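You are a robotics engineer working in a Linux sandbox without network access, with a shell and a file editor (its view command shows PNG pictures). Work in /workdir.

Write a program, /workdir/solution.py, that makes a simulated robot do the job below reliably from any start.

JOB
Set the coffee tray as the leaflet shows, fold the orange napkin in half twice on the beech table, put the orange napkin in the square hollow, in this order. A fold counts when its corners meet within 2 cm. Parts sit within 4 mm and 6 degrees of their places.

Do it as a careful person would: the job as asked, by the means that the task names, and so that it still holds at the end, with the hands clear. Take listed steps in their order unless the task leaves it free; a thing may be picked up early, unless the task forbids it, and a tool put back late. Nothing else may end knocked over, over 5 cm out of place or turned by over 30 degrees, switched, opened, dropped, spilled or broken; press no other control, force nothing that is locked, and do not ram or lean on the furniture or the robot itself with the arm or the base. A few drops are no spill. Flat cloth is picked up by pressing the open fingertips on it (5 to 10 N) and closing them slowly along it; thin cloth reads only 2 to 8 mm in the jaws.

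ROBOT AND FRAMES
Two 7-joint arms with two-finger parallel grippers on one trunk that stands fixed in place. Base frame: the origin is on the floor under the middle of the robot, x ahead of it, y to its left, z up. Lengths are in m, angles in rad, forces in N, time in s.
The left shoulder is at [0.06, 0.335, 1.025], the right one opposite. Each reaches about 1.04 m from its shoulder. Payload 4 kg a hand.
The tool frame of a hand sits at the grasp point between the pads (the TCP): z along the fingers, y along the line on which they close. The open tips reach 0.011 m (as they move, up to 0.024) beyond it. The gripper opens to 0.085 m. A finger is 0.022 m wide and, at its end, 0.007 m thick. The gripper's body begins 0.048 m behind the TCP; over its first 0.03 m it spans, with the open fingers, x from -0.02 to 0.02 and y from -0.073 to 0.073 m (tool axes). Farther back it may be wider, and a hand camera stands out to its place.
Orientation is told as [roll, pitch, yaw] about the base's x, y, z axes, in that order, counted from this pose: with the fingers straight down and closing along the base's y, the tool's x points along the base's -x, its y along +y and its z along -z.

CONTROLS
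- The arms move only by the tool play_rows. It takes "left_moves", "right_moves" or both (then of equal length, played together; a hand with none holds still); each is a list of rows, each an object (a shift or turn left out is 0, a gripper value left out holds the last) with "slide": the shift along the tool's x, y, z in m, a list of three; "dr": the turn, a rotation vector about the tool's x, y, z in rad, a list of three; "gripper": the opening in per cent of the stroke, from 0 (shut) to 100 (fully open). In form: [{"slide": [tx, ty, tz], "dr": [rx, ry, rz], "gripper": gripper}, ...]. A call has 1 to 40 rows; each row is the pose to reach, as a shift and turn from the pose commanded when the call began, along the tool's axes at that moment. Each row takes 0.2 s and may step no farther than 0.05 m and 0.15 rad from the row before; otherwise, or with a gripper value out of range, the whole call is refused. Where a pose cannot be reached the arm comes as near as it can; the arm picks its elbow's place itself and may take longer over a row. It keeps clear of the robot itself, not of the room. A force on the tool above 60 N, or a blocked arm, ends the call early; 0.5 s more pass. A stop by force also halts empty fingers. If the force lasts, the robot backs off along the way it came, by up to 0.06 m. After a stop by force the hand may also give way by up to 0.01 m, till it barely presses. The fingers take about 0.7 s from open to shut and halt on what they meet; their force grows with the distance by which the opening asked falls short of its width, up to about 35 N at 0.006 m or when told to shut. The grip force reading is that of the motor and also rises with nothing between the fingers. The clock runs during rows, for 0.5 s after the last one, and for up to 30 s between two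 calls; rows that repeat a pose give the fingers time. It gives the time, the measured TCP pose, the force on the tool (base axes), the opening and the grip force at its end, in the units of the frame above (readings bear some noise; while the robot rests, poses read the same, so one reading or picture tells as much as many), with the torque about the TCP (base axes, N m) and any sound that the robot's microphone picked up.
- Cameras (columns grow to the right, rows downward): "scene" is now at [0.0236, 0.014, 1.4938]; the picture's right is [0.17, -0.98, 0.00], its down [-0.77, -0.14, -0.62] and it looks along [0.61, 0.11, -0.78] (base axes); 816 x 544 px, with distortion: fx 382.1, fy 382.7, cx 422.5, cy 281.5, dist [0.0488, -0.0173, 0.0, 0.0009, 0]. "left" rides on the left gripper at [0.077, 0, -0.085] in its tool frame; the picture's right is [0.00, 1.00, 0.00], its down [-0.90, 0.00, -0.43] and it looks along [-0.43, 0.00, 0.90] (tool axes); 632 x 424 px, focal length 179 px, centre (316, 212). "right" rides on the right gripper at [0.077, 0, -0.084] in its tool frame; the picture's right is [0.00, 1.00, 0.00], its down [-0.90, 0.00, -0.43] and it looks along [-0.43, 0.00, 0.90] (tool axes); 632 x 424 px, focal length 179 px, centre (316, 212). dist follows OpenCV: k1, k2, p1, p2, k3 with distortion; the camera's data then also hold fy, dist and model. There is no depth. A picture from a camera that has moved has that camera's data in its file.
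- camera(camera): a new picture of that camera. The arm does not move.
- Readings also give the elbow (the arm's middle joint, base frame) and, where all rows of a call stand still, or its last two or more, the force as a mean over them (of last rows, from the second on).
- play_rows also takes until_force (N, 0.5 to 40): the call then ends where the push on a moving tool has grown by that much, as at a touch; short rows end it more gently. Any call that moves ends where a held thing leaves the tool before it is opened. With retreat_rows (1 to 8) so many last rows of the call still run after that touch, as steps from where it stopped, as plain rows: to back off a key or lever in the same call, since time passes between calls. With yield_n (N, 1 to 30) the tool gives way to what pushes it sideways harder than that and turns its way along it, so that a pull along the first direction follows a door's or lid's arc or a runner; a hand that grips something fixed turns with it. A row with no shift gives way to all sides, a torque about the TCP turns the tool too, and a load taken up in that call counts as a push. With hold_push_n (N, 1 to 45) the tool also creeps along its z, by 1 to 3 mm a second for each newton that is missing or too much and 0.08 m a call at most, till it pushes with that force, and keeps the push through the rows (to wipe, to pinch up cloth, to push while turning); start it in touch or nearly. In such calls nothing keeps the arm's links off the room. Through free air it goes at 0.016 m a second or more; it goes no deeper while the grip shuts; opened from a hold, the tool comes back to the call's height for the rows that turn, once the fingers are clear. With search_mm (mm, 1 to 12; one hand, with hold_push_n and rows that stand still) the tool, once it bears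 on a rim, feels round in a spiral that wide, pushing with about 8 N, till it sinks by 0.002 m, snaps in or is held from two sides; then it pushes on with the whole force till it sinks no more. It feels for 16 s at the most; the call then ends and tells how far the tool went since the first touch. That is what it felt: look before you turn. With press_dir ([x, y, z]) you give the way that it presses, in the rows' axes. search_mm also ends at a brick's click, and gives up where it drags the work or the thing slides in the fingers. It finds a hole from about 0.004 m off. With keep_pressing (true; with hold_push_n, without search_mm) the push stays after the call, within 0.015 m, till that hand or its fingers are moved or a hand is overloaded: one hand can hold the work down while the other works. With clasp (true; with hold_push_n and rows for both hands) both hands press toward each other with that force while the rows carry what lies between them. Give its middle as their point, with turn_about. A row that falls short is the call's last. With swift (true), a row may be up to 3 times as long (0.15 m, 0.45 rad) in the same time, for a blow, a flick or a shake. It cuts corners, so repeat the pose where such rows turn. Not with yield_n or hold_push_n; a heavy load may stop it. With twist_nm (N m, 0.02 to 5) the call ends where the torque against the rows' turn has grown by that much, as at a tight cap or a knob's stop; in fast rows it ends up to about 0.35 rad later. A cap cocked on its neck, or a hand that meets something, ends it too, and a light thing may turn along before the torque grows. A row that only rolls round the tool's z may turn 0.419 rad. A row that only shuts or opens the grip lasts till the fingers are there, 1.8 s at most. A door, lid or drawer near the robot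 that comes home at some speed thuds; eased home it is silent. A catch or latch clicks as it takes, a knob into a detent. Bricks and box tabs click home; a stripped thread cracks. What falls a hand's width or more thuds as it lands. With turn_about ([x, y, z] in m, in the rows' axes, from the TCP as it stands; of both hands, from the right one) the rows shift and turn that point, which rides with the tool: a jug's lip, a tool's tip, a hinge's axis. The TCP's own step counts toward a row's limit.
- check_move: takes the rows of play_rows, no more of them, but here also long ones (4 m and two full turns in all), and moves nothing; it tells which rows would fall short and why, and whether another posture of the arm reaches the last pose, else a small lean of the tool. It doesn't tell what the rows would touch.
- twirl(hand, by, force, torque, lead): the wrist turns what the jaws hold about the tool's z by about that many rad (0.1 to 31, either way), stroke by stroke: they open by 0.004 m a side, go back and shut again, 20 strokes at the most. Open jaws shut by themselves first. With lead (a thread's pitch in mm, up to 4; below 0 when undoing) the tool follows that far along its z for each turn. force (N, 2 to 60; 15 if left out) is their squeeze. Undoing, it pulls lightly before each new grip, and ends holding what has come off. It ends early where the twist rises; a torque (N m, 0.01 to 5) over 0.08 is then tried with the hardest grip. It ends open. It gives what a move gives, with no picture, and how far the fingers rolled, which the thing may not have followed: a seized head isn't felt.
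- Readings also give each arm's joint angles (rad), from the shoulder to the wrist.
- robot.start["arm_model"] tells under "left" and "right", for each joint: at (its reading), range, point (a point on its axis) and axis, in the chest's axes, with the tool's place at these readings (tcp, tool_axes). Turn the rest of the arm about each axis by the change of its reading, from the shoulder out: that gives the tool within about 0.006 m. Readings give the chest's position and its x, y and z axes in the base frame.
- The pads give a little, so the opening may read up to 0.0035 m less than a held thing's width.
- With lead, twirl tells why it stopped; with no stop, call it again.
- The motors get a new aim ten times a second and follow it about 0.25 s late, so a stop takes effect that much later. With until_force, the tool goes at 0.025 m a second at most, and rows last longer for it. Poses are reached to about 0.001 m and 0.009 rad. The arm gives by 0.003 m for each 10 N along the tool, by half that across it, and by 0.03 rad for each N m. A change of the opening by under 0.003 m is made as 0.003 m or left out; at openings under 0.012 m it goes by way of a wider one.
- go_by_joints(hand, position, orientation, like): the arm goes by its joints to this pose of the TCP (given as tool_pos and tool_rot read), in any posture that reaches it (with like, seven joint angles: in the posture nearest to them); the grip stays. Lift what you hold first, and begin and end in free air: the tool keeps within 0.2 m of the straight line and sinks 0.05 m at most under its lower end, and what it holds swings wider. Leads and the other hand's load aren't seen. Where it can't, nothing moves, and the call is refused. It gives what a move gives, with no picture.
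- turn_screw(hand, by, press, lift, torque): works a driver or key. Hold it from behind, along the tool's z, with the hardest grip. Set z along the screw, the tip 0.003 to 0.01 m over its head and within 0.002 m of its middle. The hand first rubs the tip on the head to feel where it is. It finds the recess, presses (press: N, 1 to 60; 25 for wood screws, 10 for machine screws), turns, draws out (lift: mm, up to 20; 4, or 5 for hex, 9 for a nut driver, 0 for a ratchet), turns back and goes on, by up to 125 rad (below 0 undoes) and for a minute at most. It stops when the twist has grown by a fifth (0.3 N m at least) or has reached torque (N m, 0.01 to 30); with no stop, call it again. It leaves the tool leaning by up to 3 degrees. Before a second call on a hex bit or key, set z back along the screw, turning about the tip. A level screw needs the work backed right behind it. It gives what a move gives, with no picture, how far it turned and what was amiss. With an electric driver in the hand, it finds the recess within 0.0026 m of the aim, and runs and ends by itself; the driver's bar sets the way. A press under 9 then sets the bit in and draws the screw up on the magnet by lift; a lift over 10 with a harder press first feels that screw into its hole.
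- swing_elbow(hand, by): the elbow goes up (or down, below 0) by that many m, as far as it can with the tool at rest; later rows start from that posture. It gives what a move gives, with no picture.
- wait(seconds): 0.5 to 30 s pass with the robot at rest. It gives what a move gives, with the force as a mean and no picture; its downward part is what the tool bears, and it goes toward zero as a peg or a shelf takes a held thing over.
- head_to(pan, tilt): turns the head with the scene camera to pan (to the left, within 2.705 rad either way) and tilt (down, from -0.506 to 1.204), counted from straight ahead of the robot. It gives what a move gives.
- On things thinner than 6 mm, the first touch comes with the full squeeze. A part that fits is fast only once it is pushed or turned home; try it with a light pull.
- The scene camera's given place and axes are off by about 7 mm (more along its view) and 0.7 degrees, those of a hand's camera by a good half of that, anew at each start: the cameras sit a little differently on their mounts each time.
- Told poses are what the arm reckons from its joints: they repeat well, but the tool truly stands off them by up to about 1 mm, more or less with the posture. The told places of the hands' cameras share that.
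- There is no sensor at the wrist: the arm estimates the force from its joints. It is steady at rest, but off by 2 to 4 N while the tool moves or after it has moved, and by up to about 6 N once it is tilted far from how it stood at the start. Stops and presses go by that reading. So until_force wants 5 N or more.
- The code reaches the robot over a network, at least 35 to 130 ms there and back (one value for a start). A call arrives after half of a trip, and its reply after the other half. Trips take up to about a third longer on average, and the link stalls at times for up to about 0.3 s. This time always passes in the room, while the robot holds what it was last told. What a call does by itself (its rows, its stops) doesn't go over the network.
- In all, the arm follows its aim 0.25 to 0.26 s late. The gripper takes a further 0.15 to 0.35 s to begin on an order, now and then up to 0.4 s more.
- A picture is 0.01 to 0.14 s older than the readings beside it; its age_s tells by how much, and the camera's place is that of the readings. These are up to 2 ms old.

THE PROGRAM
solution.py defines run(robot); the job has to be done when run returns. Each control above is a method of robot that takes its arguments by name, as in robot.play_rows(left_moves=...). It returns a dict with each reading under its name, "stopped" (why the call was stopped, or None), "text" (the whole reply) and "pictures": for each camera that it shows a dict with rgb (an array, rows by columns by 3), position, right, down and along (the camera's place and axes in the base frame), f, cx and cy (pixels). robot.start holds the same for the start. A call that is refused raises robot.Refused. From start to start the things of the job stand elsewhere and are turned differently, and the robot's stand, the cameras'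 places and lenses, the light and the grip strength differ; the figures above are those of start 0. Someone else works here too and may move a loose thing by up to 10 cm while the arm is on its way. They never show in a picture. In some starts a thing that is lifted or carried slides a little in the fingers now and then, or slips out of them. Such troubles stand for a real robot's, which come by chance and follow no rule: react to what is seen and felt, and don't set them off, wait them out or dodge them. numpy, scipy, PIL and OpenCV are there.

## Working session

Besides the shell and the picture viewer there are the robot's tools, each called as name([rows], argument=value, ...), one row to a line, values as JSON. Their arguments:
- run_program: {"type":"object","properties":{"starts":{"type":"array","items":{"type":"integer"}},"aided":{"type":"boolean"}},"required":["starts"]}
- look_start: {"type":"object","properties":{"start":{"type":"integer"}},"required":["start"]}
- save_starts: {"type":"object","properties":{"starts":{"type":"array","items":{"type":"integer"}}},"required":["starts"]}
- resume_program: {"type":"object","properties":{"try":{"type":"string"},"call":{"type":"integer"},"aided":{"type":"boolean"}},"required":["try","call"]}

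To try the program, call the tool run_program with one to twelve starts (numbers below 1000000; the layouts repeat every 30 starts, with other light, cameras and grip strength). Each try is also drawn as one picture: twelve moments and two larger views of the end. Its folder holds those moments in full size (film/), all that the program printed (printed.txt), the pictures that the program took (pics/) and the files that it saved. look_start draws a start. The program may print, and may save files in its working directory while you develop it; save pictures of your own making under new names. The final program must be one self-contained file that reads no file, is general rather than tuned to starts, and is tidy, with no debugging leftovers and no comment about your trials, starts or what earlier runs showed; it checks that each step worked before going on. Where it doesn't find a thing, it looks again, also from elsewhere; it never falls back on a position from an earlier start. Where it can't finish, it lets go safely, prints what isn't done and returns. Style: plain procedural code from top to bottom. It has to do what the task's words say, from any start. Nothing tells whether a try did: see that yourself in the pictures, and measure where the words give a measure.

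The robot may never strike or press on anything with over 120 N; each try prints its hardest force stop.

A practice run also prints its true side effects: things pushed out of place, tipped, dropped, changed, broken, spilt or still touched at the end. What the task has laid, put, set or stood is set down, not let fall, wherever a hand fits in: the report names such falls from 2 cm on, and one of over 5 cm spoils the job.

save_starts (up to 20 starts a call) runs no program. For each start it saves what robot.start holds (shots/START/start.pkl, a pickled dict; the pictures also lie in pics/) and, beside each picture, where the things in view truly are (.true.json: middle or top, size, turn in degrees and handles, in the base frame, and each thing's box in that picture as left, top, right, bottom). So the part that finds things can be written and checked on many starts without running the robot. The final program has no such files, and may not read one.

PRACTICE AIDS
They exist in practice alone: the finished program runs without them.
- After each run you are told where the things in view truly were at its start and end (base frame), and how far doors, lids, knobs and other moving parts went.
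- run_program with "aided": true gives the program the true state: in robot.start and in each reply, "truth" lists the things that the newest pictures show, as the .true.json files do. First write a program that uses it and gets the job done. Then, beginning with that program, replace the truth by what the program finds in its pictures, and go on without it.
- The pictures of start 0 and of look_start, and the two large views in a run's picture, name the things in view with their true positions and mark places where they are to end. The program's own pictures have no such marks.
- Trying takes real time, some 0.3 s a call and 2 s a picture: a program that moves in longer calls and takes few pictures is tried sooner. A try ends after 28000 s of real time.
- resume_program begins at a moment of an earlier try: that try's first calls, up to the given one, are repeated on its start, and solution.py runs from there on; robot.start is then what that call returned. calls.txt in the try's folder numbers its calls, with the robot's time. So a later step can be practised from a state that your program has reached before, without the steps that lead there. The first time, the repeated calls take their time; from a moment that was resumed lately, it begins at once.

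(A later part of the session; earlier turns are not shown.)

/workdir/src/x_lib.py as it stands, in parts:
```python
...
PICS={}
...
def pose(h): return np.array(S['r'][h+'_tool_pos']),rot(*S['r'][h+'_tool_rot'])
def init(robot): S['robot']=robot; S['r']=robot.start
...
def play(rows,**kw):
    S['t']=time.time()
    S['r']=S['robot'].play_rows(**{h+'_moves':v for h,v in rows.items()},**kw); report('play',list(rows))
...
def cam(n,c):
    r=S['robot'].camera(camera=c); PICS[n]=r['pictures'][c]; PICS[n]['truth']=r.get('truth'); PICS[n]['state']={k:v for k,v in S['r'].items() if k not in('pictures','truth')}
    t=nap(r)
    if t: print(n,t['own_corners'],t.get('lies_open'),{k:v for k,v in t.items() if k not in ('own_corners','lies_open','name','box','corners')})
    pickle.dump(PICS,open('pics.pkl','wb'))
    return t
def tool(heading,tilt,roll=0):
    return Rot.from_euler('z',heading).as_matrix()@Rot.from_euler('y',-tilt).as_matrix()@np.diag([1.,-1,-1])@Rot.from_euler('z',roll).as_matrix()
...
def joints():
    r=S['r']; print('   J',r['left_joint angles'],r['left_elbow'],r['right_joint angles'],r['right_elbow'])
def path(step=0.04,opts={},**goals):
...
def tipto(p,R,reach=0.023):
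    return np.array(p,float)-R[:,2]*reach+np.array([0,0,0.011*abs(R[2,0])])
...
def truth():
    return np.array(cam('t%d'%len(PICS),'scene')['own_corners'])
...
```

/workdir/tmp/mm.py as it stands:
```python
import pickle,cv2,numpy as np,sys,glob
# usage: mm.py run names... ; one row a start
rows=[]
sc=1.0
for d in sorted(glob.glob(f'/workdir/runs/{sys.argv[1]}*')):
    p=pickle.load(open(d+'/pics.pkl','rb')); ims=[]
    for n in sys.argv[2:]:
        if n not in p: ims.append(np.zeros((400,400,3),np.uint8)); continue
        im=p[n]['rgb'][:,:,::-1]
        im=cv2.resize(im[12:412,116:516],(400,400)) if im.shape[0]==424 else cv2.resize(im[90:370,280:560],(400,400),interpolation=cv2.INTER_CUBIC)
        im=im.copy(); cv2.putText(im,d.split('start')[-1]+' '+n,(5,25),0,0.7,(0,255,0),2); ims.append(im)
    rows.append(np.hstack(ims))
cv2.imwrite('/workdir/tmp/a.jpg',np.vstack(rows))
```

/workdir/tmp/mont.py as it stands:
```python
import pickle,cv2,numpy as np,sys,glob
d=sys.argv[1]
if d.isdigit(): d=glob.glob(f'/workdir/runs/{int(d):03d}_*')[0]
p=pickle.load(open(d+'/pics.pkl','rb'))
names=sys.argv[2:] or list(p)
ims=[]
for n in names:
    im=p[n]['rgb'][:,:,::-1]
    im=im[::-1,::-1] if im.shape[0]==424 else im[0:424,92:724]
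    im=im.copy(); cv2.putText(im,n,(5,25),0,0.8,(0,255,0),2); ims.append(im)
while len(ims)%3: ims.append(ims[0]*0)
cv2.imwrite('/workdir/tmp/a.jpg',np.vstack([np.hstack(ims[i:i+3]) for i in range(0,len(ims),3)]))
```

run_program(starts=[0,1,2,4], aided=true)

```text
start 0: the program ran to its end; ended at 80 s after 38 calls; force stops 0; side effects: none; picture: runs/006_start0/film.png
truly, at the start (base frame, m): copper cup holder middle [0.625, 0.381, 0.763], turned -91.0 degrees; porcelain cup middle [0.626, 0.466, 0.765], turned -91.0 degrees; copper dome middle [0.735, 0.38, 0.763], turned -91.0 degrees; teal tumbler middle [0.746, 0.463, 0.781], turned -91.0 degrees; brass sweet dish middle [0.762, 0.544, 0.761], turned -91.0 degrees; pink sweet middle [0.612, 0.547, 0.752], turned -91.0 degrees; brass dish lid middle [0.687, 0.545, 0.76], turned -91.0 degrees; orange napkin middle [0.672, 0.165, 0.762], its own corners [[0.668, 0.162, 0.74], [0.771, 0.199, 0.741], [0.711, 0.127, 0.783], [0.548, 0.16, 0.741]], 22% lying open; beech table top [0.88, 0.13, 0.74], turned -90.0 degrees; square hollow top [0.632, -0.17, 0.748], turned -90.0 degrees; blue cup tray middle [0.686, 0.46, 0.747], turned -91.0 degrees; walnut coffee tray middle [0.68, -0.17, 0.748], turned -90.0 degrees
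truly, at the end (base frame, m): copper cup holder middle [0.625, 0.381, 0.763], turned -91.0 degrees; porcelain cup middle [0.626, 0.466, 0.765], turned -91.0 degrees; copper dome middle [0.735, 0.38, 0.763], turned -91.0 degrees; teal tumbler middle [0.746, 0.463, 0.781], turned -91.0 degrees; brass sweet dish middle [0.762, 0.544, 0.761], turned -91.0 degrees; pink sweet middle [0.612, 0.547, 0.752], turned -91.0 degrees; brass dish lid middle [0.687, 0.545, 0.76], turned -91.0 degrees; orange napkin middle [0.612, 0.177, 0.742], its own corners [[0.52, 0.041, 0.757], [0.499, 0.31, 0.774], [0.75, 0.325, 0.741], [0.714, 0.075, 0.741]], 85% lying open; beech table top [0.88, 0.13, 0.74], turned -90.0 degrees; square hollow top [0.632, -0.17, 0.748], turned -90.0 degrees; blue cup tray middle [0.686, 0.46, 0.747], turned -91.0 degrees; walnut coffee tray middle [0.68, -0.17, 0.748], turned -90.0 degrees

start 1: the program ran to its end; ended at 84 s after 44 calls; force stops 0; side effects: none; picture: runs/006_start1/film.png
truly, at the start (base frame, m): copper cup holder middle [0.619, 0.381, 0.763], turned -87.0 degrees; porcelain cup middle [0.65, 0.452, 0.765], turned 81.0 degrees; copper dome middle [0.729, 0.387, 0.763], turned -87.0 degrees; teal tumbler middle [0.734, 0.47, 0.781], turned -87.0 degrees; brass sweet dish middle [0.745, 0.553, 0.761], turned -87.0 degrees; pink sweet middle [0.596, 0.545, 0.752], turned -87.0 degrees; brass dish lid middle [0.67, 0.549, 0.76], turned -87.0 degrees; orange napkin middle [0.709, 0.152, 0.763], its own corners [[0.713, 0.152, 0.74], [0.816, 0.185, 0.743], [0.745, 0.146, 0.79], [0.585, 0.168, 0.741]], 19% lying open; beech table top [0.88, 0.13, 0.74], turned -90.0 degrees; square hollow top [0.632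, -0.17, 0.748], turned -90.0 degrees; blue cup tray middle [0.675, 0.464, 0.747], turned -87.0 degrees
truly, at the end (base frame, m): copper cup holder middle [0.619, 0.381, 0.763], turned -87.0 degrees; porcelain cup middle [0.65, 0.452, 0.765], turned 81.0 degrees; copper dome middle [0.729, 0.387, 0.763], turned -87.0 degrees; teal tumbler middle [0.734, 0.47, 0.781], turned -87.0 degrees; brass sweet dish middle [0.745, 0.553, 0.761], turned -87.0 degrees; pink sweet middle [0.596, 0.545, 0.752], turned -87.0 degrees; brass dish lid middle [0.67, 0.549, 0.76], turned -87.0 degrees; orange napkin middle [0.569, 0.185, 0.745], its own corners [[0.522, -0.003, 0.746], [0.578, 0.273, 0.743], [0.584, 0.328, 0.741], [0.728, 0.105, 0.741]], 62% lying open; beech table top [0.88, 0.13, 0.74], turned -90.0 degrees; square hollow top [0.632, -0.17, 0.748], turned -90.0 degrees; blue cup tray middle [0.675, 0.464, 0.747], turned -87.0 degrees; walnut coffee tray middle [0.68, -0.17, 0.748], turned -90.0 degrees

start 2: the program crashed; ended at 19 s after 7 calls; force stops 0; side effects: none; picture: runs/006_start2/film.png
truly, at the start (base frame, m): copper cup holder middle [0.606, 0.363, 0.763], turned -94.0 degrees; porcelain cup middle [0.612, 0.448, 0.765], turned -94.0 degrees; copper dome middle [0.716, 0.355, 0.763], turned -94.0 degrees; teal tumbler middle [0.732, 0.438, 0.781], turned -94.0 degrees; brass sweet dish middle [0.752, 0.518, 0.761], turned -94.0 degrees; pink sweet middle [0.603, 0.529, 0.752], turned -94.0 degrees; brass dish lid middle [0.678, 0.524, 0.76], turned -94.0 degrees; orange napkin middle [0.673, 0.07, 0.759], its own corners [[0.665, 0.058, 0.741], [0.778, 0.088, 0.742], [0.651, 0.011, 0.741], [0.572, 0.044, 0.741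]], 20% lying open; beech table top [0.88, 0.13, 0.74], turned -90.0 degrees; square hollow top [0.632, -0.17, 0.748], turned -90.0 degrees; blue cup tray middle [0.672, 0.439, 0.747], turned -94.0 degrees; walnut coffee tray middle [0.68, -0.17, 0.748], turned -90.0 degrees
truly, at the end (base frame, m): copper cup holder middle [0.606, 0.363, 0.763], turned -94.0 degrees; porcelain cup middle [0.612, 0.448, 0.765], turned -94.0 degrees; copper dome middle [0.716, 0.355, 0.763], turned -94.0 degrees; teal tumbler middle [0.732, 0.438, 0.781], turned -94.0 degrees; brass sweet dish middle [0.752, 0.518, 0.761], turned -94.0 degrees; brass dish lid middle [0.678, 0.524, 0.76], turned -94.0 degrees; orange napkin middle [0.67, 0.069, 0.753], its own corners [[0.664, 0.067, 0.741], [0.779, 0.092, 0.742], [0.657, 0.017, 0.741], [0.568, 0.037, 0.741]], 20% lying open; square hollow top [0.632, -0.17, 0.748], turned -90.0 degrees; walnut coffee tray middle [0.68, -0.17, 0.748], turned -90.0 degrees; blue cup tray middle [0.672, 0.439, 0.747], turned -94.0 degrees
Traceback (most recent call last):
  File "solution.py", line 118, in run
    R=orient('left',c,[0,1]); assert pinch('left',c,R,op=35)
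                                     ~~~~~^^^^^^^^^^^^^^^^^^
AssertionError

start 4: the program ran to its end; ended at 87 s after 44 calls; force stops 0; side effects: none; picture: runs/006_start4/film.png
truly, at the start (base frame, m): copper cup holder middle [0.61, 0.37, 0.763], turned -94.0 degrees; porcelain cup middle [0.616, 0.454, 0.765], turned -94.0 degrees; copper dome middle [0.719, 0.361, 0.763], turned -94.0 degrees; teal tumbler middle [0.736, 0.443, 0.781], turned -94.0 degrees; brass sweet dish middle [0.757, 0.524, 0.761], turned -94.0 degrees; pink sweet middle [0.607, 0.535, 0.752], turned -94.0 degrees; brass dish lid middle [0.682, 0.53, 0.76], turned -94.0 degrees; orange napkin middle [0.689, 0.12, 0.765], its own corners [[0.672, 0.11, 0.741], [0.773, 0.122, 0.741], [0.703, 0.062, 0.779], [0.556, 0.132, 0.741]], 22% lying open; beech table top [0.88, 0.13, 0.74], turned -90.0 degrees; square hollow top [0.632, -0.17, 0.748], turned -90.0 degrees; walnut coffee tray middle [0.68, -0.17, 0.748], turned -90.0 degrees; blue cup tray middle [0.675, 0.445, 0.747], turned -94.0 degrees
truly, at the end (base frame, m): copper cup holder middle [0.61, 0.37, 0.763], turned -94.0 degrees; porcelain cup middle [0.616, 0.454, 0.765], turned -94.0 degrees; copper dome middle [0.719, 0.361, 0.763], turned -94.0 degrees; teal tumbler middle [0.736, 0.443, 0.781], turned -94.0 degrees; brass sweet dish middle [0.757, 0.524, 0.761], turned -94.0 degrees; pink sweet middle [0.607, 0.535, 0.752], turned -94.0 degrees; brass dish lid middle [0.682, 0.53, 0.76], turned -94.0 degrees; orange napkin middle [0.617, 0.148, 0.742], its own corners [[0.505, -0.003, 0.745], [0.463, 0.274, 0.739], [0.755, 0.305, 0.741], [0.77, 0.016, 0.741]], 96% lying open; beech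 table top [0.88, 0.13, 0.74], turned -90.0 degrees; square hollow top [0.632, -0.17, 0.748], turned -90.0 degrees; blue cup tray middle [0.675, 0.445, 0.747], turned -94.0 degrees; walnut coffee tray middle [0.68, -0.17, 0.748], turned -90.0 degrees
```

```bash
cd /workdir; tail -6 runs/006_start2/log.txt | cut -c1-150; for s in 0 1 4; do echo; grep -E -B1 "^(pb|hang)" runs/006_start$s/log.txt | grep -v -e "^--" -e "^pb" | cut -c1-125; done; python3 tmp/mm.py 006_start[014] h1 h2 h3 h5
```

```text
orient left [0.633 0.07 ] 0.0 0.0
[9.2] play 10.2s left p[0.6351, 0.0704, 0.7675] r[-0.002, 0.0, -3.14] F[1.1, 0.2, 0.1] w0.0304 g0.2 None []
pa0 [[0.663, 0.069, 0.741], [0.779, 0.091, 0.743], [0.647, 0.003, 0.741], [0.569, 0.039, 0.741]] 0.2 {'centre': [0.669, 0.069, 0.754], 'top_z': 0.796}
[17.4] play 75.4s left p[0.6369, 0.0704, 0.7667] r[0.003, 0.01, -3.136] F[1.4, 1.2, 6.7] w0.0088 g9.6 None []
[18.5] play 9.2s left p[0.6318, 0.0701, 0.7874] r[0.0, -0.012, 3.14] F[0.5, 0.6, 1.0] w0.0 g15.1 stopped in row 1 (left hand): the held thing left the
pb0 [[0.664, 0.067, 0.741], [0.779, 0.092, 0.742], [0.657, 0.017, 0.741], [0.568, 0.037, 0.741]] 0.2 {'centre': [0.67, 0.069, 0.753], 'top_z': 0.794}

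[18.5] play 11.7s left p[0.6293, 0.1639, 0.7875] r[0.0, -0.001, 3.14] F[-1.2, -0.6, -0.7] w0.0019 g34.6 None []
t3 [[0.679, 0.036, 0.935], [0.785, 0.047, 0.991], [0.704, 0.014, 1.207], [0.681, 0.082, 0.997]] 0.11 {'centre': [0.726, 0.057
hang 0.23499999999999988
[41.1] play 8.2s right p[0.6297, 0.0497, 0.787] r[-0.003, -0.004, -1.095] F[0.1, -1.3, 1.4] w0.0026 g14.6 None []
t7 [[0.743, 0.011, 1.078], [0.819, 0.131, 0.906], [0.734, 0.186, 1.068], [0.765, 0.158, 0.938]] 0.17 {'centre': [0.778, 0.149
hang 0.16400000000000003 0 1
[65.2] play 6.0s left p[0.7444, 0.1662, 0.7867] r[-0.005, 0.047, -3.121] F[-0.8, 0.5, -0.5] w0.0019 g12.9 None []

[13.1] play 9.7s left p[0.6682, 0.1507, 0.7896] r[0.005, -0.002, -3.141] F[-0.8, -0.7, 1.5] w0.0027 g33.5 None []
t3 [[0.689, 0.016, 1.019], [0.773, 0.012, 1.088], [0.73, 0.068, 1.244], [0.711, 0.106, 1.02]] 0.12 {'centre': [0.712, 0.062, 
hang 0.15100000000000002
[31.1] play 7.8s right p[0.6667, 0.0329, 0.8253] r[-0.007, 0.84, -1.08] F[-0.7, -2.2, 1.5] w0.0 g27.5 None []
[44.5] play 8.1s right p[0.6615, 0.0493, 0.7873] r[0.005, 0.042, -2.611] F[-0.8, 0.5, 0.6] w0.0017 g8.5 None []
t10 [[0.751, 0.06, 1.076], [0.838, 0.13, 0.985], [0.792, 0.18, 1.143], [0.777, 0.199, 0.924]] 0.16 {'centre': [0.771, 0.162, 
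hang 0.14600000000000002 0 3
[68.2] play 7.4s left p[0.6816, 0.1854, 0.7878] r[-0.001, -0.004, -2.74] F[1.2, -2.1, 1.1] w0.0021 g12.7 None []

[18.6] play 11.1s left p[0.6471, 0.1202, 0.787] r[0.0, -0.004, -3.14] F[1.2, 1.2, -1.1] w0.0016 g35.7 None []
t3 [[0.664, 0.097, 0.862], [0.768, 0.038, 0.928], [0.689, 0.075, 1.094], [0.71, 0.102, 0.976]] 0.12 {'centre': [0.711, 0.067,
hang 0.30799999999999994
[34.7] play 5.6s right p[0.6253, 0.132, 0.8303] r[0.002, 0.847, 2.419] F[-1.0, -0.6, 0.4] w0.0 g27.6 None []
[47.4] play 7.2s right p[0.6378, 0.1144, 0.7874] r[-0.002, 0.147, -2.295] F[-0.2, -1.0, 0.6] w0.002 g12.0 None []
t10 [[0.765, -0.008, 1.066], [0.814, 0.101, 0.888], [0.756, 0.241, 0.996], [0.769, 0.189, 0.892]] 0.19 {'centre': [0.769, 0.1
hang 0.18200000000000005 0 1
[70.8] play 5.4s left p[0.691, 0.1029, 0.7855] r[-0.005, -0.007, 2.784] F[1.7, -0.2, -0.9] w0.002 g11.7 None []
```

View /workdir/tmp/a.jpg

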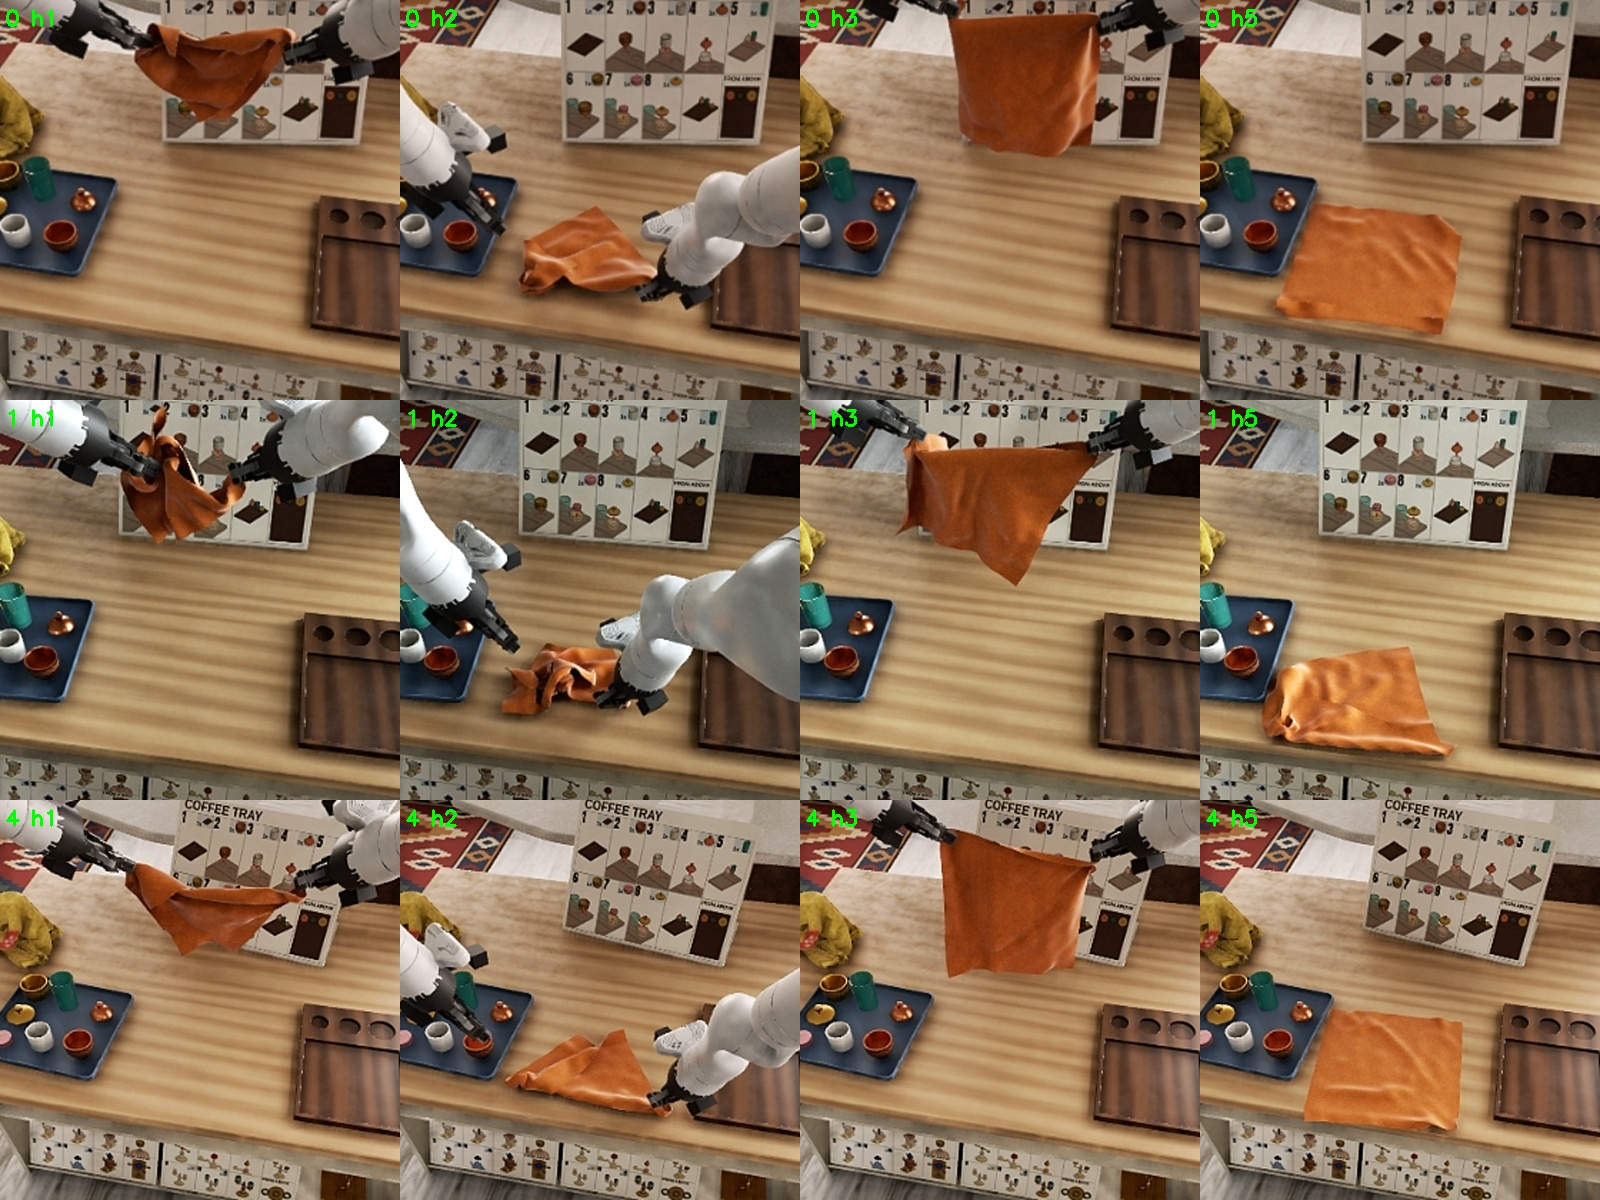

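```bash
cd /workdir; cat > tmp/mz.py <<'E'
import pickle,cv2,numpy as np,sys,glob
rows=[]
for d in sorted(glob.glob(f'/workdir/runs/{sys.argv[1]}*')):
    p=pickle.load(open(d+'/pics.pkl','rb')); ims=[]
    for n in sys.argv[2:]:
        if n not in p: ims.append(np.zeros((300,300,3),np.uint8)); continue
        im=p[n]['rgb'][:,:,::-1]
        im=cv2.resize(im[130:330,216:416],(300,300),interpolation=cv2.INTER_CUBIC)
        im=im.copy(); cv2.putText(im,d.split('start')[-1]+' '+n,(5,25),0,0.7,(0,255,0),2); ims.append(im)
    rows.append(np.hstack(ims))
cv2.imwrite('/workdir/tmp/a.jpg',np.vstack(rows))
E
python3 tmp/mz.py 006_start[014] pa1 pb1 pa2 pb2 pa3 pb3; grep -E "^(h3|h4|h5)" runs/006_start4/log.txt | cut -c1-120; tail -8 runs/006_start4/calls.txt; grep "held thing" runs/006_start2/log.txt | cut -c100-500
```

```text
h3 [[0.853, 0.006, 1.069], [0.841, 0.264, 1.094], [0.792, 0.27, 0.804], [0.878, 0.011, 0.8]] 0.09 {'centre': [0.844, 0.1
h4 [[0.525, 0.004, 0.753], [0.516, 0.26, 0.778], [0.755, 0.303, 0.741], [0.774, 0.015, 0.741]] 0.86 {'centre': [0.622, 0
h5 [[0.505, -0.003, 0.745], [0.463, 0.274, 0.739], [0.755, 0.305, 0.741], [0.77, 0.016, 0.741]] 0.96 {'centre': [0.617, 
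37 74.1 s play_rows
38 75.6 s wait
39 75.7 s camera
40 79.8 s play_rows
41 79.9 s camera
42 83.4 s play_rows
43 86.5 s play_rows
44 86.6 s camera
opped in row 1 (left hand): the held thing left the tool; the commanded pose is now the measured one ['stopped in row 1 (left hand): the held thing left the tool; the commanded pose is now the measured one']
```

View /workdir/tmp/a.jpg

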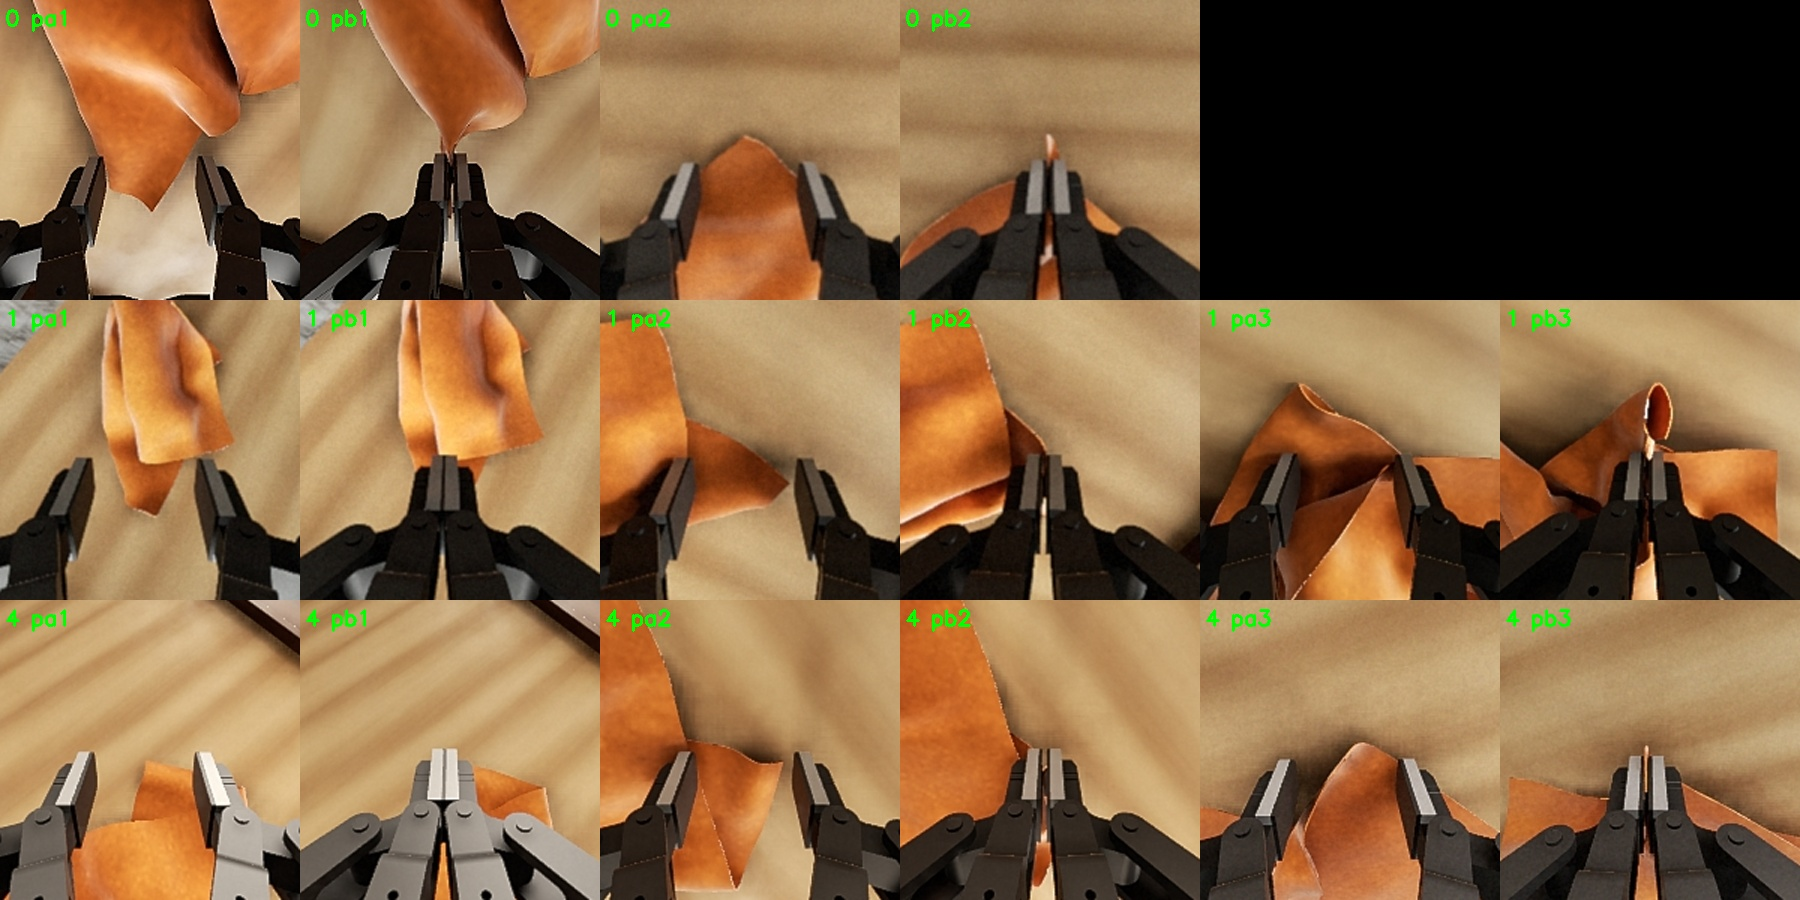

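```bash
cd /workdir; grep -A6 "orient.*0.85" runs/006_start[14]/log.txt | grep -v "pa1\|pb1" | cut -c17-220; grep -B2 -E "^pb" runs/006_start[0]/log.txt | grep play | cut -c1-130;  grep -B1 -A3 -E "^h4" runs/006_start4/log.txt | cut -c1-230
cat > src/x4.py <<'E'
def pinch2(goal,op=45,force=7):
    ps={h:tipto([*xy,0.74],R) for h,(xy,R) in goal.items()}
    path(**{h:[(ps[h]+[0,0,0.08],R,op),(ps[h]+[0,0,0.003],R,op)] for h,(xy,R) in goal.items()});joints()
    for h in goal:
        Ra=pose(h)[1]
        play({h:[dict(gripper=g) for g in [op]*3+list(np.linspace(op,0,6)[1:])]},hold_push_n=force,press_dir=(Ra.T@[0,0,-1.]).tolist())
def away(op=50):
    path(**{h:[(pose(h)[0]+[0,0,0.08],pose(h)[1],None),(p,R,op)] for h,p,R in (('left',[0.55,0.5,1.0],tool(-0.3,0.4)),('right',[0.55,-0.3,1.0],tool(0.3,0.4)))})
def unit(v): return v/np.linalg.norm(v)
def run(robot):
    init(robot)
    C=truth()[:,:2]; A,B,Cc,D=C
    # A near right, B near left, Cc far left, D far right ; fold far corners onto near
    ev=unit(Cc-D); eu=np.array([ev[1],-ev[0]]); hd=np.arctan2(eu[1],eu[0])
    ins=0.016
    pl=Cc-ins*(eu+ev); pr=D-ins*(eu-ev)
    RL=tool(hd+np.pi/4-np.pi/2,0.35); RR=tool(hd+np.pi/4,0.35)
    pinch2(dict(left=(pl,RL),right=(pr,RR)))
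    cam('l0','left');cam('r0','right')
    span=0.29-2*ins
    def arc(p,R,ts): return [(tipto([*(p-eu*span*t),0.745+0.11*np.sin(np.pi*t)**0.8],R),R,0) for t in ts]
    ts=np.linspace(0,0.5,7)[1:]
    path(left=arc(pl,RL,ts),right=arc(pr,RR,ts)); cam('l1','left');cam('r1','right');cam('s1','scene')
    ts=np.linspace(0.5,0.999,9)[1:]
    path(left=arc(pl,RL,ts),right=arc(pr,RR,ts)); cam('l2','left');cam('r2','right');cam('s2','scene')
    play(dict(left=[dict(gripper=g) for g in (15,30,45)],right=[dict(gripper=g) for g in (15,30,45)]));cam('l3','left');cam('r3','right')
    away(); cam('s3','scene')
E
cat src/x_lib.py src/x4.py > solution.py
```

```text
log.txt:orient right [0.662 0.054] 2.1 0.85
log.txt-[26.6] play 27.3s right p[0.668, 0.0311, 0.8454] r[-0.009, 0.839, -1.087] F[0.6, -2.0, 2.1] w0.0473 g0.1 None []
log.txt-[30.1] play 23.0s right p[0.6679, 0.0306, 0.8343] r[-0.01, 0.841, -1.091] F[-0.5, -2.0, 2.4] w0.0 g27.7 None []
log.txt-[31.1] play 7.8s right p[0.6667, 0.0329, 0.8253] r[-0.007, 0.84, -1.08] F[-0.7, -2.2, 1.5] w0.0 g27.5 None []
log.txt-t7 [[0.673, 0.035, 0.753], [0.703, 0.121, 0.741], [0.611, 0.153, 0.837], [0.648, 0.169, 0.741]] 0.22 {'centre': [0.604, 0.151, 0.773], 'top_z': 0.839}

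log.txt:orient right [0.638 0.121] -0.72 0.85
log.txt-[32.6] play 22.0s right p[0.6254, 0.1319, 0.8313] r[0.003, 0.848, 2.419] F[-0.7, -1.0, -0.2] w0.0472 g0.2 None []
log.txt-[33.4] play 3.3s right p[0.6254, 0.1317, 0.8312] r[0.003, 0.847, 2.421] F[-0.9, -1.0, -0.2] w0.0472 g0.1 None []
log.txt-[34.7] play 5.6s right p[0.6253, 0.132, 0.8303] r[0.002, 0.847, 2.419] F[-1.0, -0.6, 0.4] w0.0 g27.6 None []
log.txt-t7 [[0.655, 0.106, 0.741], [0.665, 0.237, 0.76], [0.423, 0.266, 0.714], [0.529, 0.239, 0.741]] 0.38 {'centre': [0.537, 0.21, 0.752], 'top_z': 0.795}
log.txt:orient right [0.64  0.119] 0.85 0.15
log.txt-[38.5] play 18.4s right p[0.6375, 0.116, 0.7685] r[0.002, 0.152, -2.294] F[0.3, -0.1, -0.5] w0.0468 g0.2 None []
log.txt-pa2 [[0.655, 0.106, 0.741], [0.665, 0.237, 0.76], [0.423, 0.266, 0.714], [0.529, 0.239, 0.741]] 0.38 {'centre': [0.537, 0.21, 0.752], 'top_z': 0.795}
log.txt-[46.5] play 40.0s right p[0.6378, 0.1191, 0.7661] r[0.004, 0.155, -2.293] F[-1.3, 0.9, 6.5] w0.002 g12.9 None []
log.txt-[47.4] play 7.2s right p[0.6378, 0.1144, 0.7874] r[-0.002, 0.147, -2.295] F[-0.2, -1.0, 0.6] w0.002 g12.0 None []
log.txt-pb2 [[0.64, 0.116, 0.762], [0.669, 0.229, 0.762], [0.424, 0.266, 0.713], [0.528, 0.24, 0.741]] 0.38 {'centre': [0.54, 0.207, 0.753], 'top_z': 0.795}
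log.txt-[50.8] play 28.4s left p[0.7476, 0.2811, 1.0822] r[-0.002, 0.904, 2.444] F[0.1, -1.4, -2.1] w0.0016 g35.4 right p[0.7494, -0.0211, 1.0832] r[0.004, 0.892, -2.435] F[-1.3, -0.5, 0.8] w0.002 g12.7 N
[17.2] play 58.2s left p[0.6354, 0.1671, 0.7669] r[-0.002, 0.009, 3.14] F[-2.1, 1.9, 6.8] w0.0058 g5.6 None []
[18.5] play 11.7s left p[0.6293, 0.1639, 0.7875] r[0.0, -0.001, 3.14] F[-1.2, -0.6, -0.7] w0.0019 g34.6 None []
[40.1] play 63.6s right p[0.6315, 0.0517, 0.7654] r[0.0, 0.005, -1.086] F[-1.0, -0.5, 6.5] w0.0029 g14.9 None []
[41.1] play 8.2s right p[0.6297, 0.0497, 0.787] r[-0.003, -0.004, -1.095] F[0.1, -1.3, 1.4] w0.0026 g14.6 None []
[64.4] play 45.0s left p[0.7476, 0.1637, 0.7656] r[0.005, 0.054, -3.131] F[-2.7, 0.1, 6.8] w0.0019 g12.6 None []
[65.2] play 6.0s left p[0.7444, 0.1662, 0.7867] r[-0.005, 0.047, -3.121] F[-0.8, 0.5, -0.5] w0.0019 g12.9 None []
   J [-0.333, 0.717, -0.394, 2.138, -0.852, 0.051, 1.62] [0.3179, 0.4249, 1.343] [0.651, 0.744, 0.087, 1.892, -0.838, 0.143, 0.911] [0.2901, -0.161, 1.3341]
h4 [[0.525, 0.004, 0.753], [0.516, 0.26, 0.778], [0.755, 0.303, 0.741], [0.774, 0.015, 0.741]] 0.86 {'centre': [0.622, 0.145, 0.743], 'top_z': 0.778}
[83.4] play 13.7s left p[0.513, 0.2613, 0.7751] r[0.021, 0.419, 2.437] F[1.5, -1.3, 0.5] w0.0428 g0.1 right p[0.517, 0.0022, 0.7771] r[-0.017, 0.419, -2.447] F[-2.0, -0.3, -0.2] w0.042 g0.1 None []
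[86.5] play 7.3s left p[0.5479, 0.5066, 1.0036] r[-0.031, 0.391, 2.845] F[1.9, 0.4, 0.0] w0.0428 g0.1 right p[0.5468, -0.3102, 1.0034] r[0.023, 0.391, -2.838] F[-1.1, 0.7, -0.4] w0.042 g0.1 None []
h5 [[0.505, -0.003, 0.745], [0.463, 0.274, 0.739], [0.755, 0.305, 0.741], [0.77, 0.016, 0.741]] 0.96 {'centre': [0.617, 0.148, 0.742], 'top_z': 0.754}
```

resume_program(try="006_start4", call=44, aided=true)

```text
start 4: the program ran to its end; ended at 107 s after 19 calls; force stops 0; side effects: none; picture: runs/007_start4/film.png
truly, at the start (base frame, m): copper cup holder middle [0.61, 0.37, 0.763], turned -94.0 degrees; porcelain cup middle [0.616, 0.454, 0.765], turned -94.0 degrees; copper dome middle [0.719, 0.361, 0.763], turned -94.0 degrees; teal tumbler middle [0.736, 0.443, 0.781], turned -94.0 degrees; brass sweet dish middle [0.757, 0.524, 0.761], turned -94.0 degrees; pink sweet middle [0.607, 0.535, 0.752], turned -94.0 degrees; brass dish lid middle [0.682, 0.53, 0.76], turned -94.0 degrees; orange napkin middle [0.689, 0.12, 0.765], its own corners [[0.672, 0.11, 0.741], [0.773, 0.122, 0.741], [0.703, 0.062, 0.779], [0.556, 0.132, 0.741]], 22% lying open; beech table top [0.88, 0.13, 0.74], turned -90.0 degrees; square hollow top [0.632, -0.17, 0.748], turned -90.0 degrees; walnut coffee tray middle [0.68, -0.17, 0.748], turned -90.0 degrees; blue cup tray middle [0.675, 0.445, 0.747], turned -94.0 degrees
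truly, at the end (base frame, m): copper cup holder middle [0.61, 0.369, 0.763], turned -94.0 degrees; porcelain cup middle [0.616, 0.454, 0.765], turned -94.0 degrees; copper dome middle [0.719, 0.361, 0.763], turned -94.0 degrees; teal tumbler middle [0.736, 0.443, 0.781], turned -94.0 degrees; brass sweet dish middle [0.757, 0.524, 0.761], turned -94.0 degrees; pink sweet middle [0.607, 0.535, 0.752], turned -94.0 degrees; brass dish lid middle [0.682, 0.529, 0.76], turned -94.0 degrees; orange napkin middle [0.553, 0.1, 0.74], its own corners [[0.476, -0.002, 0.675], [0.495, 0.269, 0.741], [0.711, 0.159, 0.741], [0.505, -0.001, 0.743]], 56% lying open; beech table top [0.88, 0.13, 0.74], turned -90.0 degrees; square hollow top [0.632, -0.17, 0.748], turned -90.0 degrees; blue cup tray middle [0.675, 0.445, 0.747], turned -94.0 degrees; walnut coffee tray middle [0.68, -0.17, 0.748], turned -90.0 degrees
```

```bash
cd /workdir; grep -v "^[lr][0-9]" runs/007_start4/log.txt | cut -c1-230; python3 tmp/mont.py 7 l0 r0 s1 l2 r2 s3
```

```text
t0 [[0.505, -0.003, 0.745], [0.463, 0.274, 0.739], [0.755, 0.305, 0.741], [0.77, 0.016, 0.741]] 0.96 {'centre': [0.617, 0.148, 0.742], 'top_z': 0.754}
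[90.0] play 6.2s left p[0.7375, 0.2963, 0.7764] r[-0.016, 0.358, 2.412] F[1.4, 2.8, 8.1] w0.0393 g2.3 right p[0.7483, 0.0245, 0.766] r[0.002, 0.344, -2.306] F[0.4, -0.1, 0.0] w0.038 g0.1 None []
   J [-0.005, 0.974, 0.11, 1.269, -0.525, 0.7, 1.154] [0.408, 0.337, 1.2609] [0.548, 1.196, 0.387, 0.81, -0.625, 0.913, 0.705] [0.398, -0.13, 1.1762]
[93.3] play 16.0s left p[0.7342, 0.2939, 0.7674] r[0.0, 0.351, 2.409] F[2.6, 1.3, 2.0] w0.0 g29.3 None []
[96.7] play 14.9s right p[0.749, 0.0269, 0.7665] r[0.002, 0.352, -2.307] F[-1.6, 0.9, 6.9] w0.002 g29.9 None []
[98.9] play 7.7s left p[0.6052, 0.286, 0.8795] r[0.002, 0.351, 2.409] F[-0.1, -1.2, 0.0] w0.0 g29.0 right p[0.6183, 0.0158, 0.8742] r[0.002, 0.344, -2.3] F[-0.1, -0.3, -0.2] w0.002 g29.5 None []
s1 [[0.479, -0.013, 0.72], [0.488, 0.268, 0.741], [0.769, 0.206, 0.741], [0.627, 0.021, 0.844]] 0.73 {'centre': [0.596, 0.115, 0.757], 'top_z': 0.866}
[101.4] play 12.0s left p[0.4761, 0.2808, 0.7713] r[0.001, 0.345, 2.408] F[1.0, 0.7, 0.2] w0.0 g28.3 right p[0.4909, 0.0127, 0.7719] r[0.002, 0.346, -2.302] F[-1.8, -0.1, -0.2] w0.002 g29.5 None []
s2 [[0.469, -0.004, 0.676], [0.495, 0.269, 0.741], [0.708, 0.158, 0.741], [0.501, 0.017, 0.742]] 0.56 {'centre': [0.552, 0.101, 0.741], 'top_z': 0.765}
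[103.6] play 7.4s left p[0.4766, 0.2809, 0.7716] r[0.001, 0.345, 2.408] F[1.2, 0.6, 0.1] w0.038 g0.0 right p[0.4904, 0.0126, 0.772] r[-0.002, 0.347, -2.309] F[-1.7, 0.7, -0.8] w0.038 g0.1 None []
[106.5] play 5.6s left p[0.5496, 0.5007, 0.9998] r[0.0, 0.4, 2.843] F[1.0, 1.6, -0.9] w0.0428 g0.1 right p[0.5509, -0.3, 0.9999] r[-0.007, 0.4, -2.841] F[-1.3, 0.0, -0.4] w0.0432 g0.1 None []
s3 [[0.476, -0.002, 0.675], [0.495, 0.269, 0.741], [0.711, 0.159, 0.741], [0.505, -0.001, 0.743]] 0.56 {'centre': [0.553, 0.1, 0.74], 'top_z': 0.767}
```

View /workdir/tmp/a.jpg

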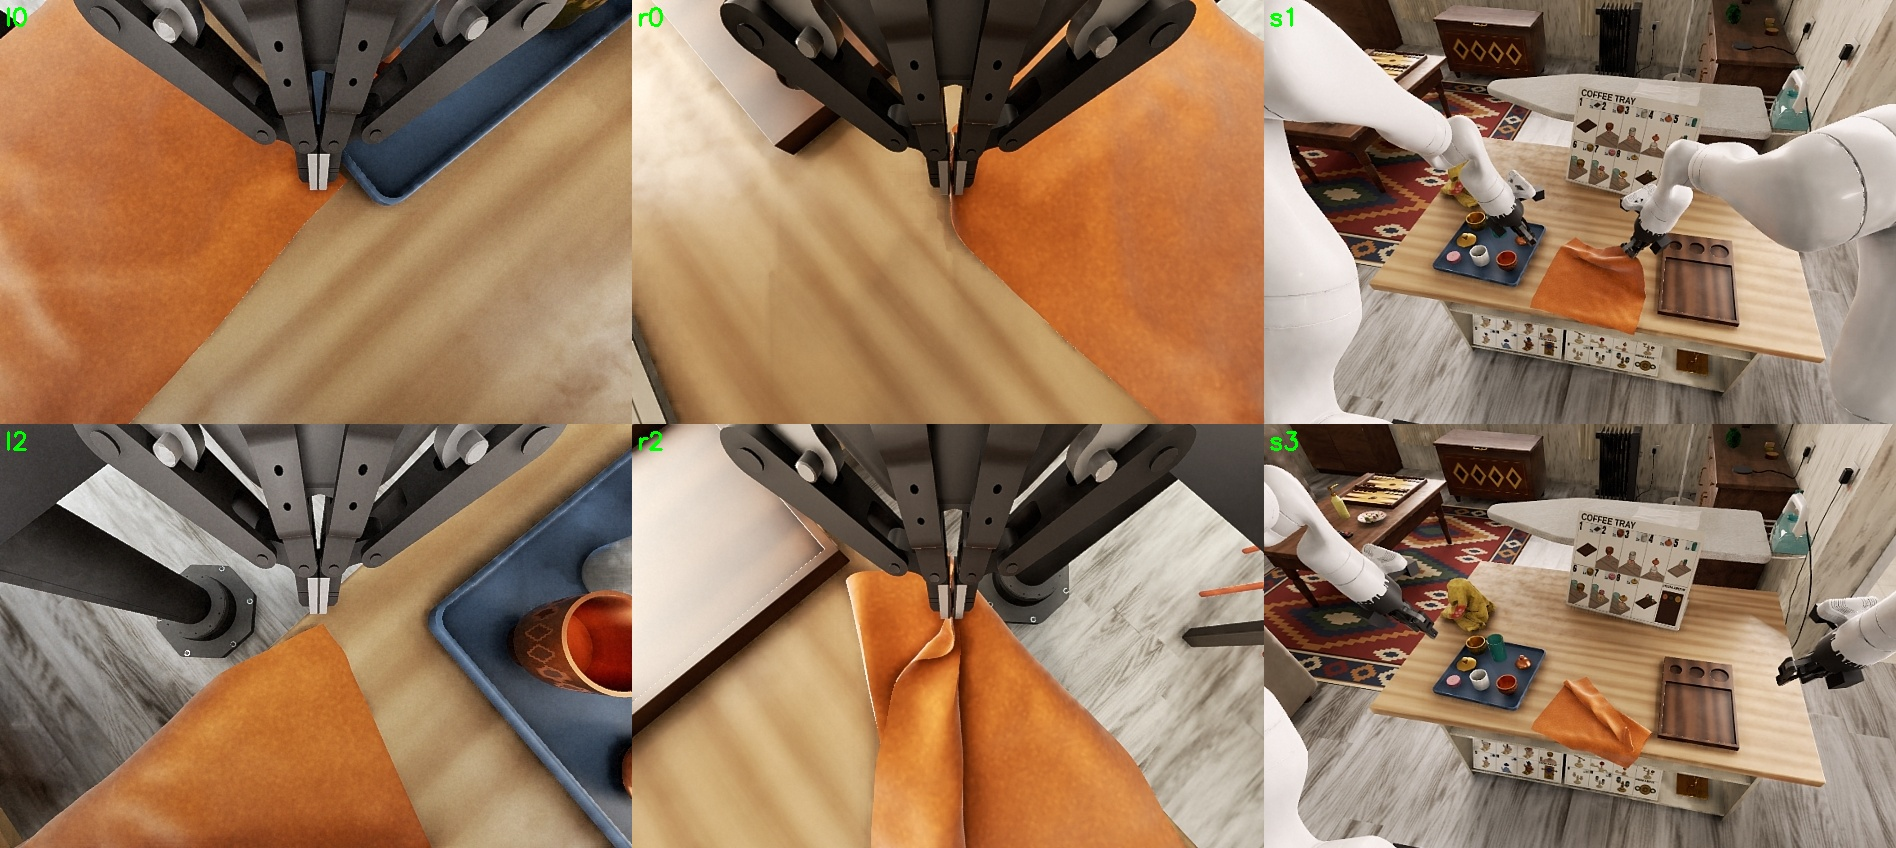

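```bash
cd /workdir; python3 - <<'E'
s=open('src/x4.py').read()
s=s[:s.index('def run')]
open('src/x_lib.py','a').write(s)
E
cat > src/x4.py <<'E'
def opn(hs,op=45): play({h:[dict(gripper=g) for g in (op/2,op)] for h in hs})
def run(robot):
    init(robot)
    C=truth()[:,:2]; A,B,Cc,D=C
    ev=unit(Cc-D); eu=np.array([ev[1],-ev[0]]); hd=np.arctan2(eu[1],eu[0])
    # drag by far corners
    pl=Cc-0.016*eu-0.022*ev; pr=D-0.016*(eu-ev)
    RL=tool(hd-np.pi/2,0.1); RR=tool(hd+np.pi/4,0.45)
    pinch2(dict(left=(pl,RL),right=(pr,RR)))
    path(step=0.015,left=[(tipto([0.785,0.115+0.124,0.745],RL),RL,0)],right=[(tipto([0.785,0.115-0.128,0.745],RR),RR,0)])
    opn(['left','right']); away()
    C=truth()[:,:2]; A,B,Cc,D=C; PICS['s0']=PICS[list(PICS)[-1]]
    ev=unit(Cc-D+B-A); eu=np.array([ev[1],-ev[0]]); hd=np.arctan2(eu[1],eu[0])
    iu,iv=0.014,0.03
    pl=B+iu*eu-iv*ev; pr=A+iu*eu+iv*ev
    RL=tool(hd-np.pi/2,0.3); RR=tool(hd+np.pi/2,0.3)
    pinch2(dict(left=(pl,RL),right=(pr,RR)))
    cam('l0','left');cam('r0','right')
    def arc(p,R,pts): return [(tipto([*(p+eu*a),0.742+b],R),R,0) for a,b in pts]
    pts=[(-0.02,0.03),(-0.05,0.09),(-0.02,0.13),(0.03,0.135)]
    path(step=0.02,left=arc(pl,RL,pts),right=arc(pr,RR,pts)); cam('l1','left');cam('r1','right');cam('s1','scene')
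    pts=[(0.07,0.11),(0.11,0.07)]
    path(step=0.02,left=arc(pl,RL,pts),right=arc(pr,RR,pts)); cam('l2','left');cam('r2','right');C=np.array(cam('s2','scene')['own_corners'])[:,:2]
    A,B,Cc,D=C; pl=Cc-iu*eu-iv*ev; pr=D-iu*eu+iv*ev; pts=[(-0.01,0.025),(0,0.005)]
    path(step=0.02,left=arc(pl,RL,pts),right=arc(pr,RR,pts)); cam('l3','left');cam('r3','right');cam('s3','scene')
    opn(['left','right']);cam('l4','left');cam('r4','right')
    away(); C=np.array(cam('s4','scene')['own_corners'])[:,:2]; A,B,Cc,D=C
    ev=unit(Cc-D+B-A); eu=np.array([ev[1],-ev[0]]); hd=np.arctan2(eu[1],eu[0])
    p=(B+Cc)/2-0.06*eu-0.018*ev; R=tool(hd,0.1)
    pinch2(dict(left=(p,R)),op=60); cam('l5','left')
    q=(A+D)/2-0.06*eu+0.018*ev
    path(step=0.02,left=[(tipto([*(p+(q-p)*a),0.742+b],R),R,0) for a,b in [(0.1,0.05),(0.3,0.105),(0.5,0.12),(0.7,0.1),(0.9,0.05),(1,0.008)]]); cam('l6','left');cam('s6','scene')
    opn(['left'],50);cam('l7','left'); away(); cam('s7','scene')
E
cat src/x_lib.py src/x4.py > solution.py
```

```text
(no output)
```

resume_program(try="006_start4", call=44, aided=true)

```text
start 4: the program ran to its end; ended at 157 s after 40 calls; force stops 0; side effects: none; picture: runs/008_start4/film.png
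truly, at the start (base frame, m): copper cup holder middle [0.61, 0.37, 0.763], turned -94.0 degrees; porcelain cup middle [0.616, 0.454, 0.765], turned -94.0 degrees; copper dome middle [0.719, 0.361, 0.763], turned -94.0 degrees; teal tumbler middle [0.736, 0.443, 0.781], turned -94.0 degrees; brass sweet dish middle [0.757, 0.524, 0.761], turned -94.0 degrees; pink sweet middle [0.607, 0.535, 0.752], turned -94.0 degrees; brass dish lid middle [0.682, 0.53, 0.76], turned -94.0 degrees; orange napkin middle [0.689, 0.12, 0.765], its own corners [[0.672, 0.11, 0.741], [0.773, 0.122, 0.741], [0.703, 0.062, 0.779], [0.556, 0.132, 0.741]], 22% lying open; beech table top [0.88, 0.13, 0.74], turned -90.0 degrees; square hollow top [0.632, -0.17, 0.748], turned -90.0 degrees; walnut coffee tray middle [0.68, -0.17, 0.748], turned -90.0 degrees; blue cup tray middle [0.675, 0.445, 0.747], turned -94.0 degrees
truly, at the end (base frame, m): copper cup holder middle [0.61, 0.37, 0.763], turned -94.0 degrees; porcelain cup middle [0.616, 0.454, 0.765], turned -94.0 degrees; copper dome middle [0.719, 0.361, 0.763], turned -94.0 degrees; teal tumbler middle [0.736, 0.443, 0.781], turned -94.0 degrees; brass sweet dish middle [0.757, 0.524, 0.761], turned -94.0 degrees; pink sweet middle [0.607, 0.535, 0.752], turned -94.0 degrees; brass dish lid middle [0.682, 0.53, 0.76], turned -94.0 degrees; orange napkin middle [0.65, 0.023, 0.746], its own corners [[0.654, -0.037, 0.742], [0.647, -0.052, 0.741], [0.705, -0.051, 0.759], [0.704, -0.039, 0.741]], 23% lying open; beech table top [0.88, 0.13, 0.74], turned -90.0 degrees; square hollow top [0.632, -0.17, 0.748], turned -90.0 degrees; blue cup tray middle [0.675, 0.445, 0.747], turned -94.0 degrees; walnut coffee tray middle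 [0.68, -0.17, 0.748], turned -90.0 degrees
```

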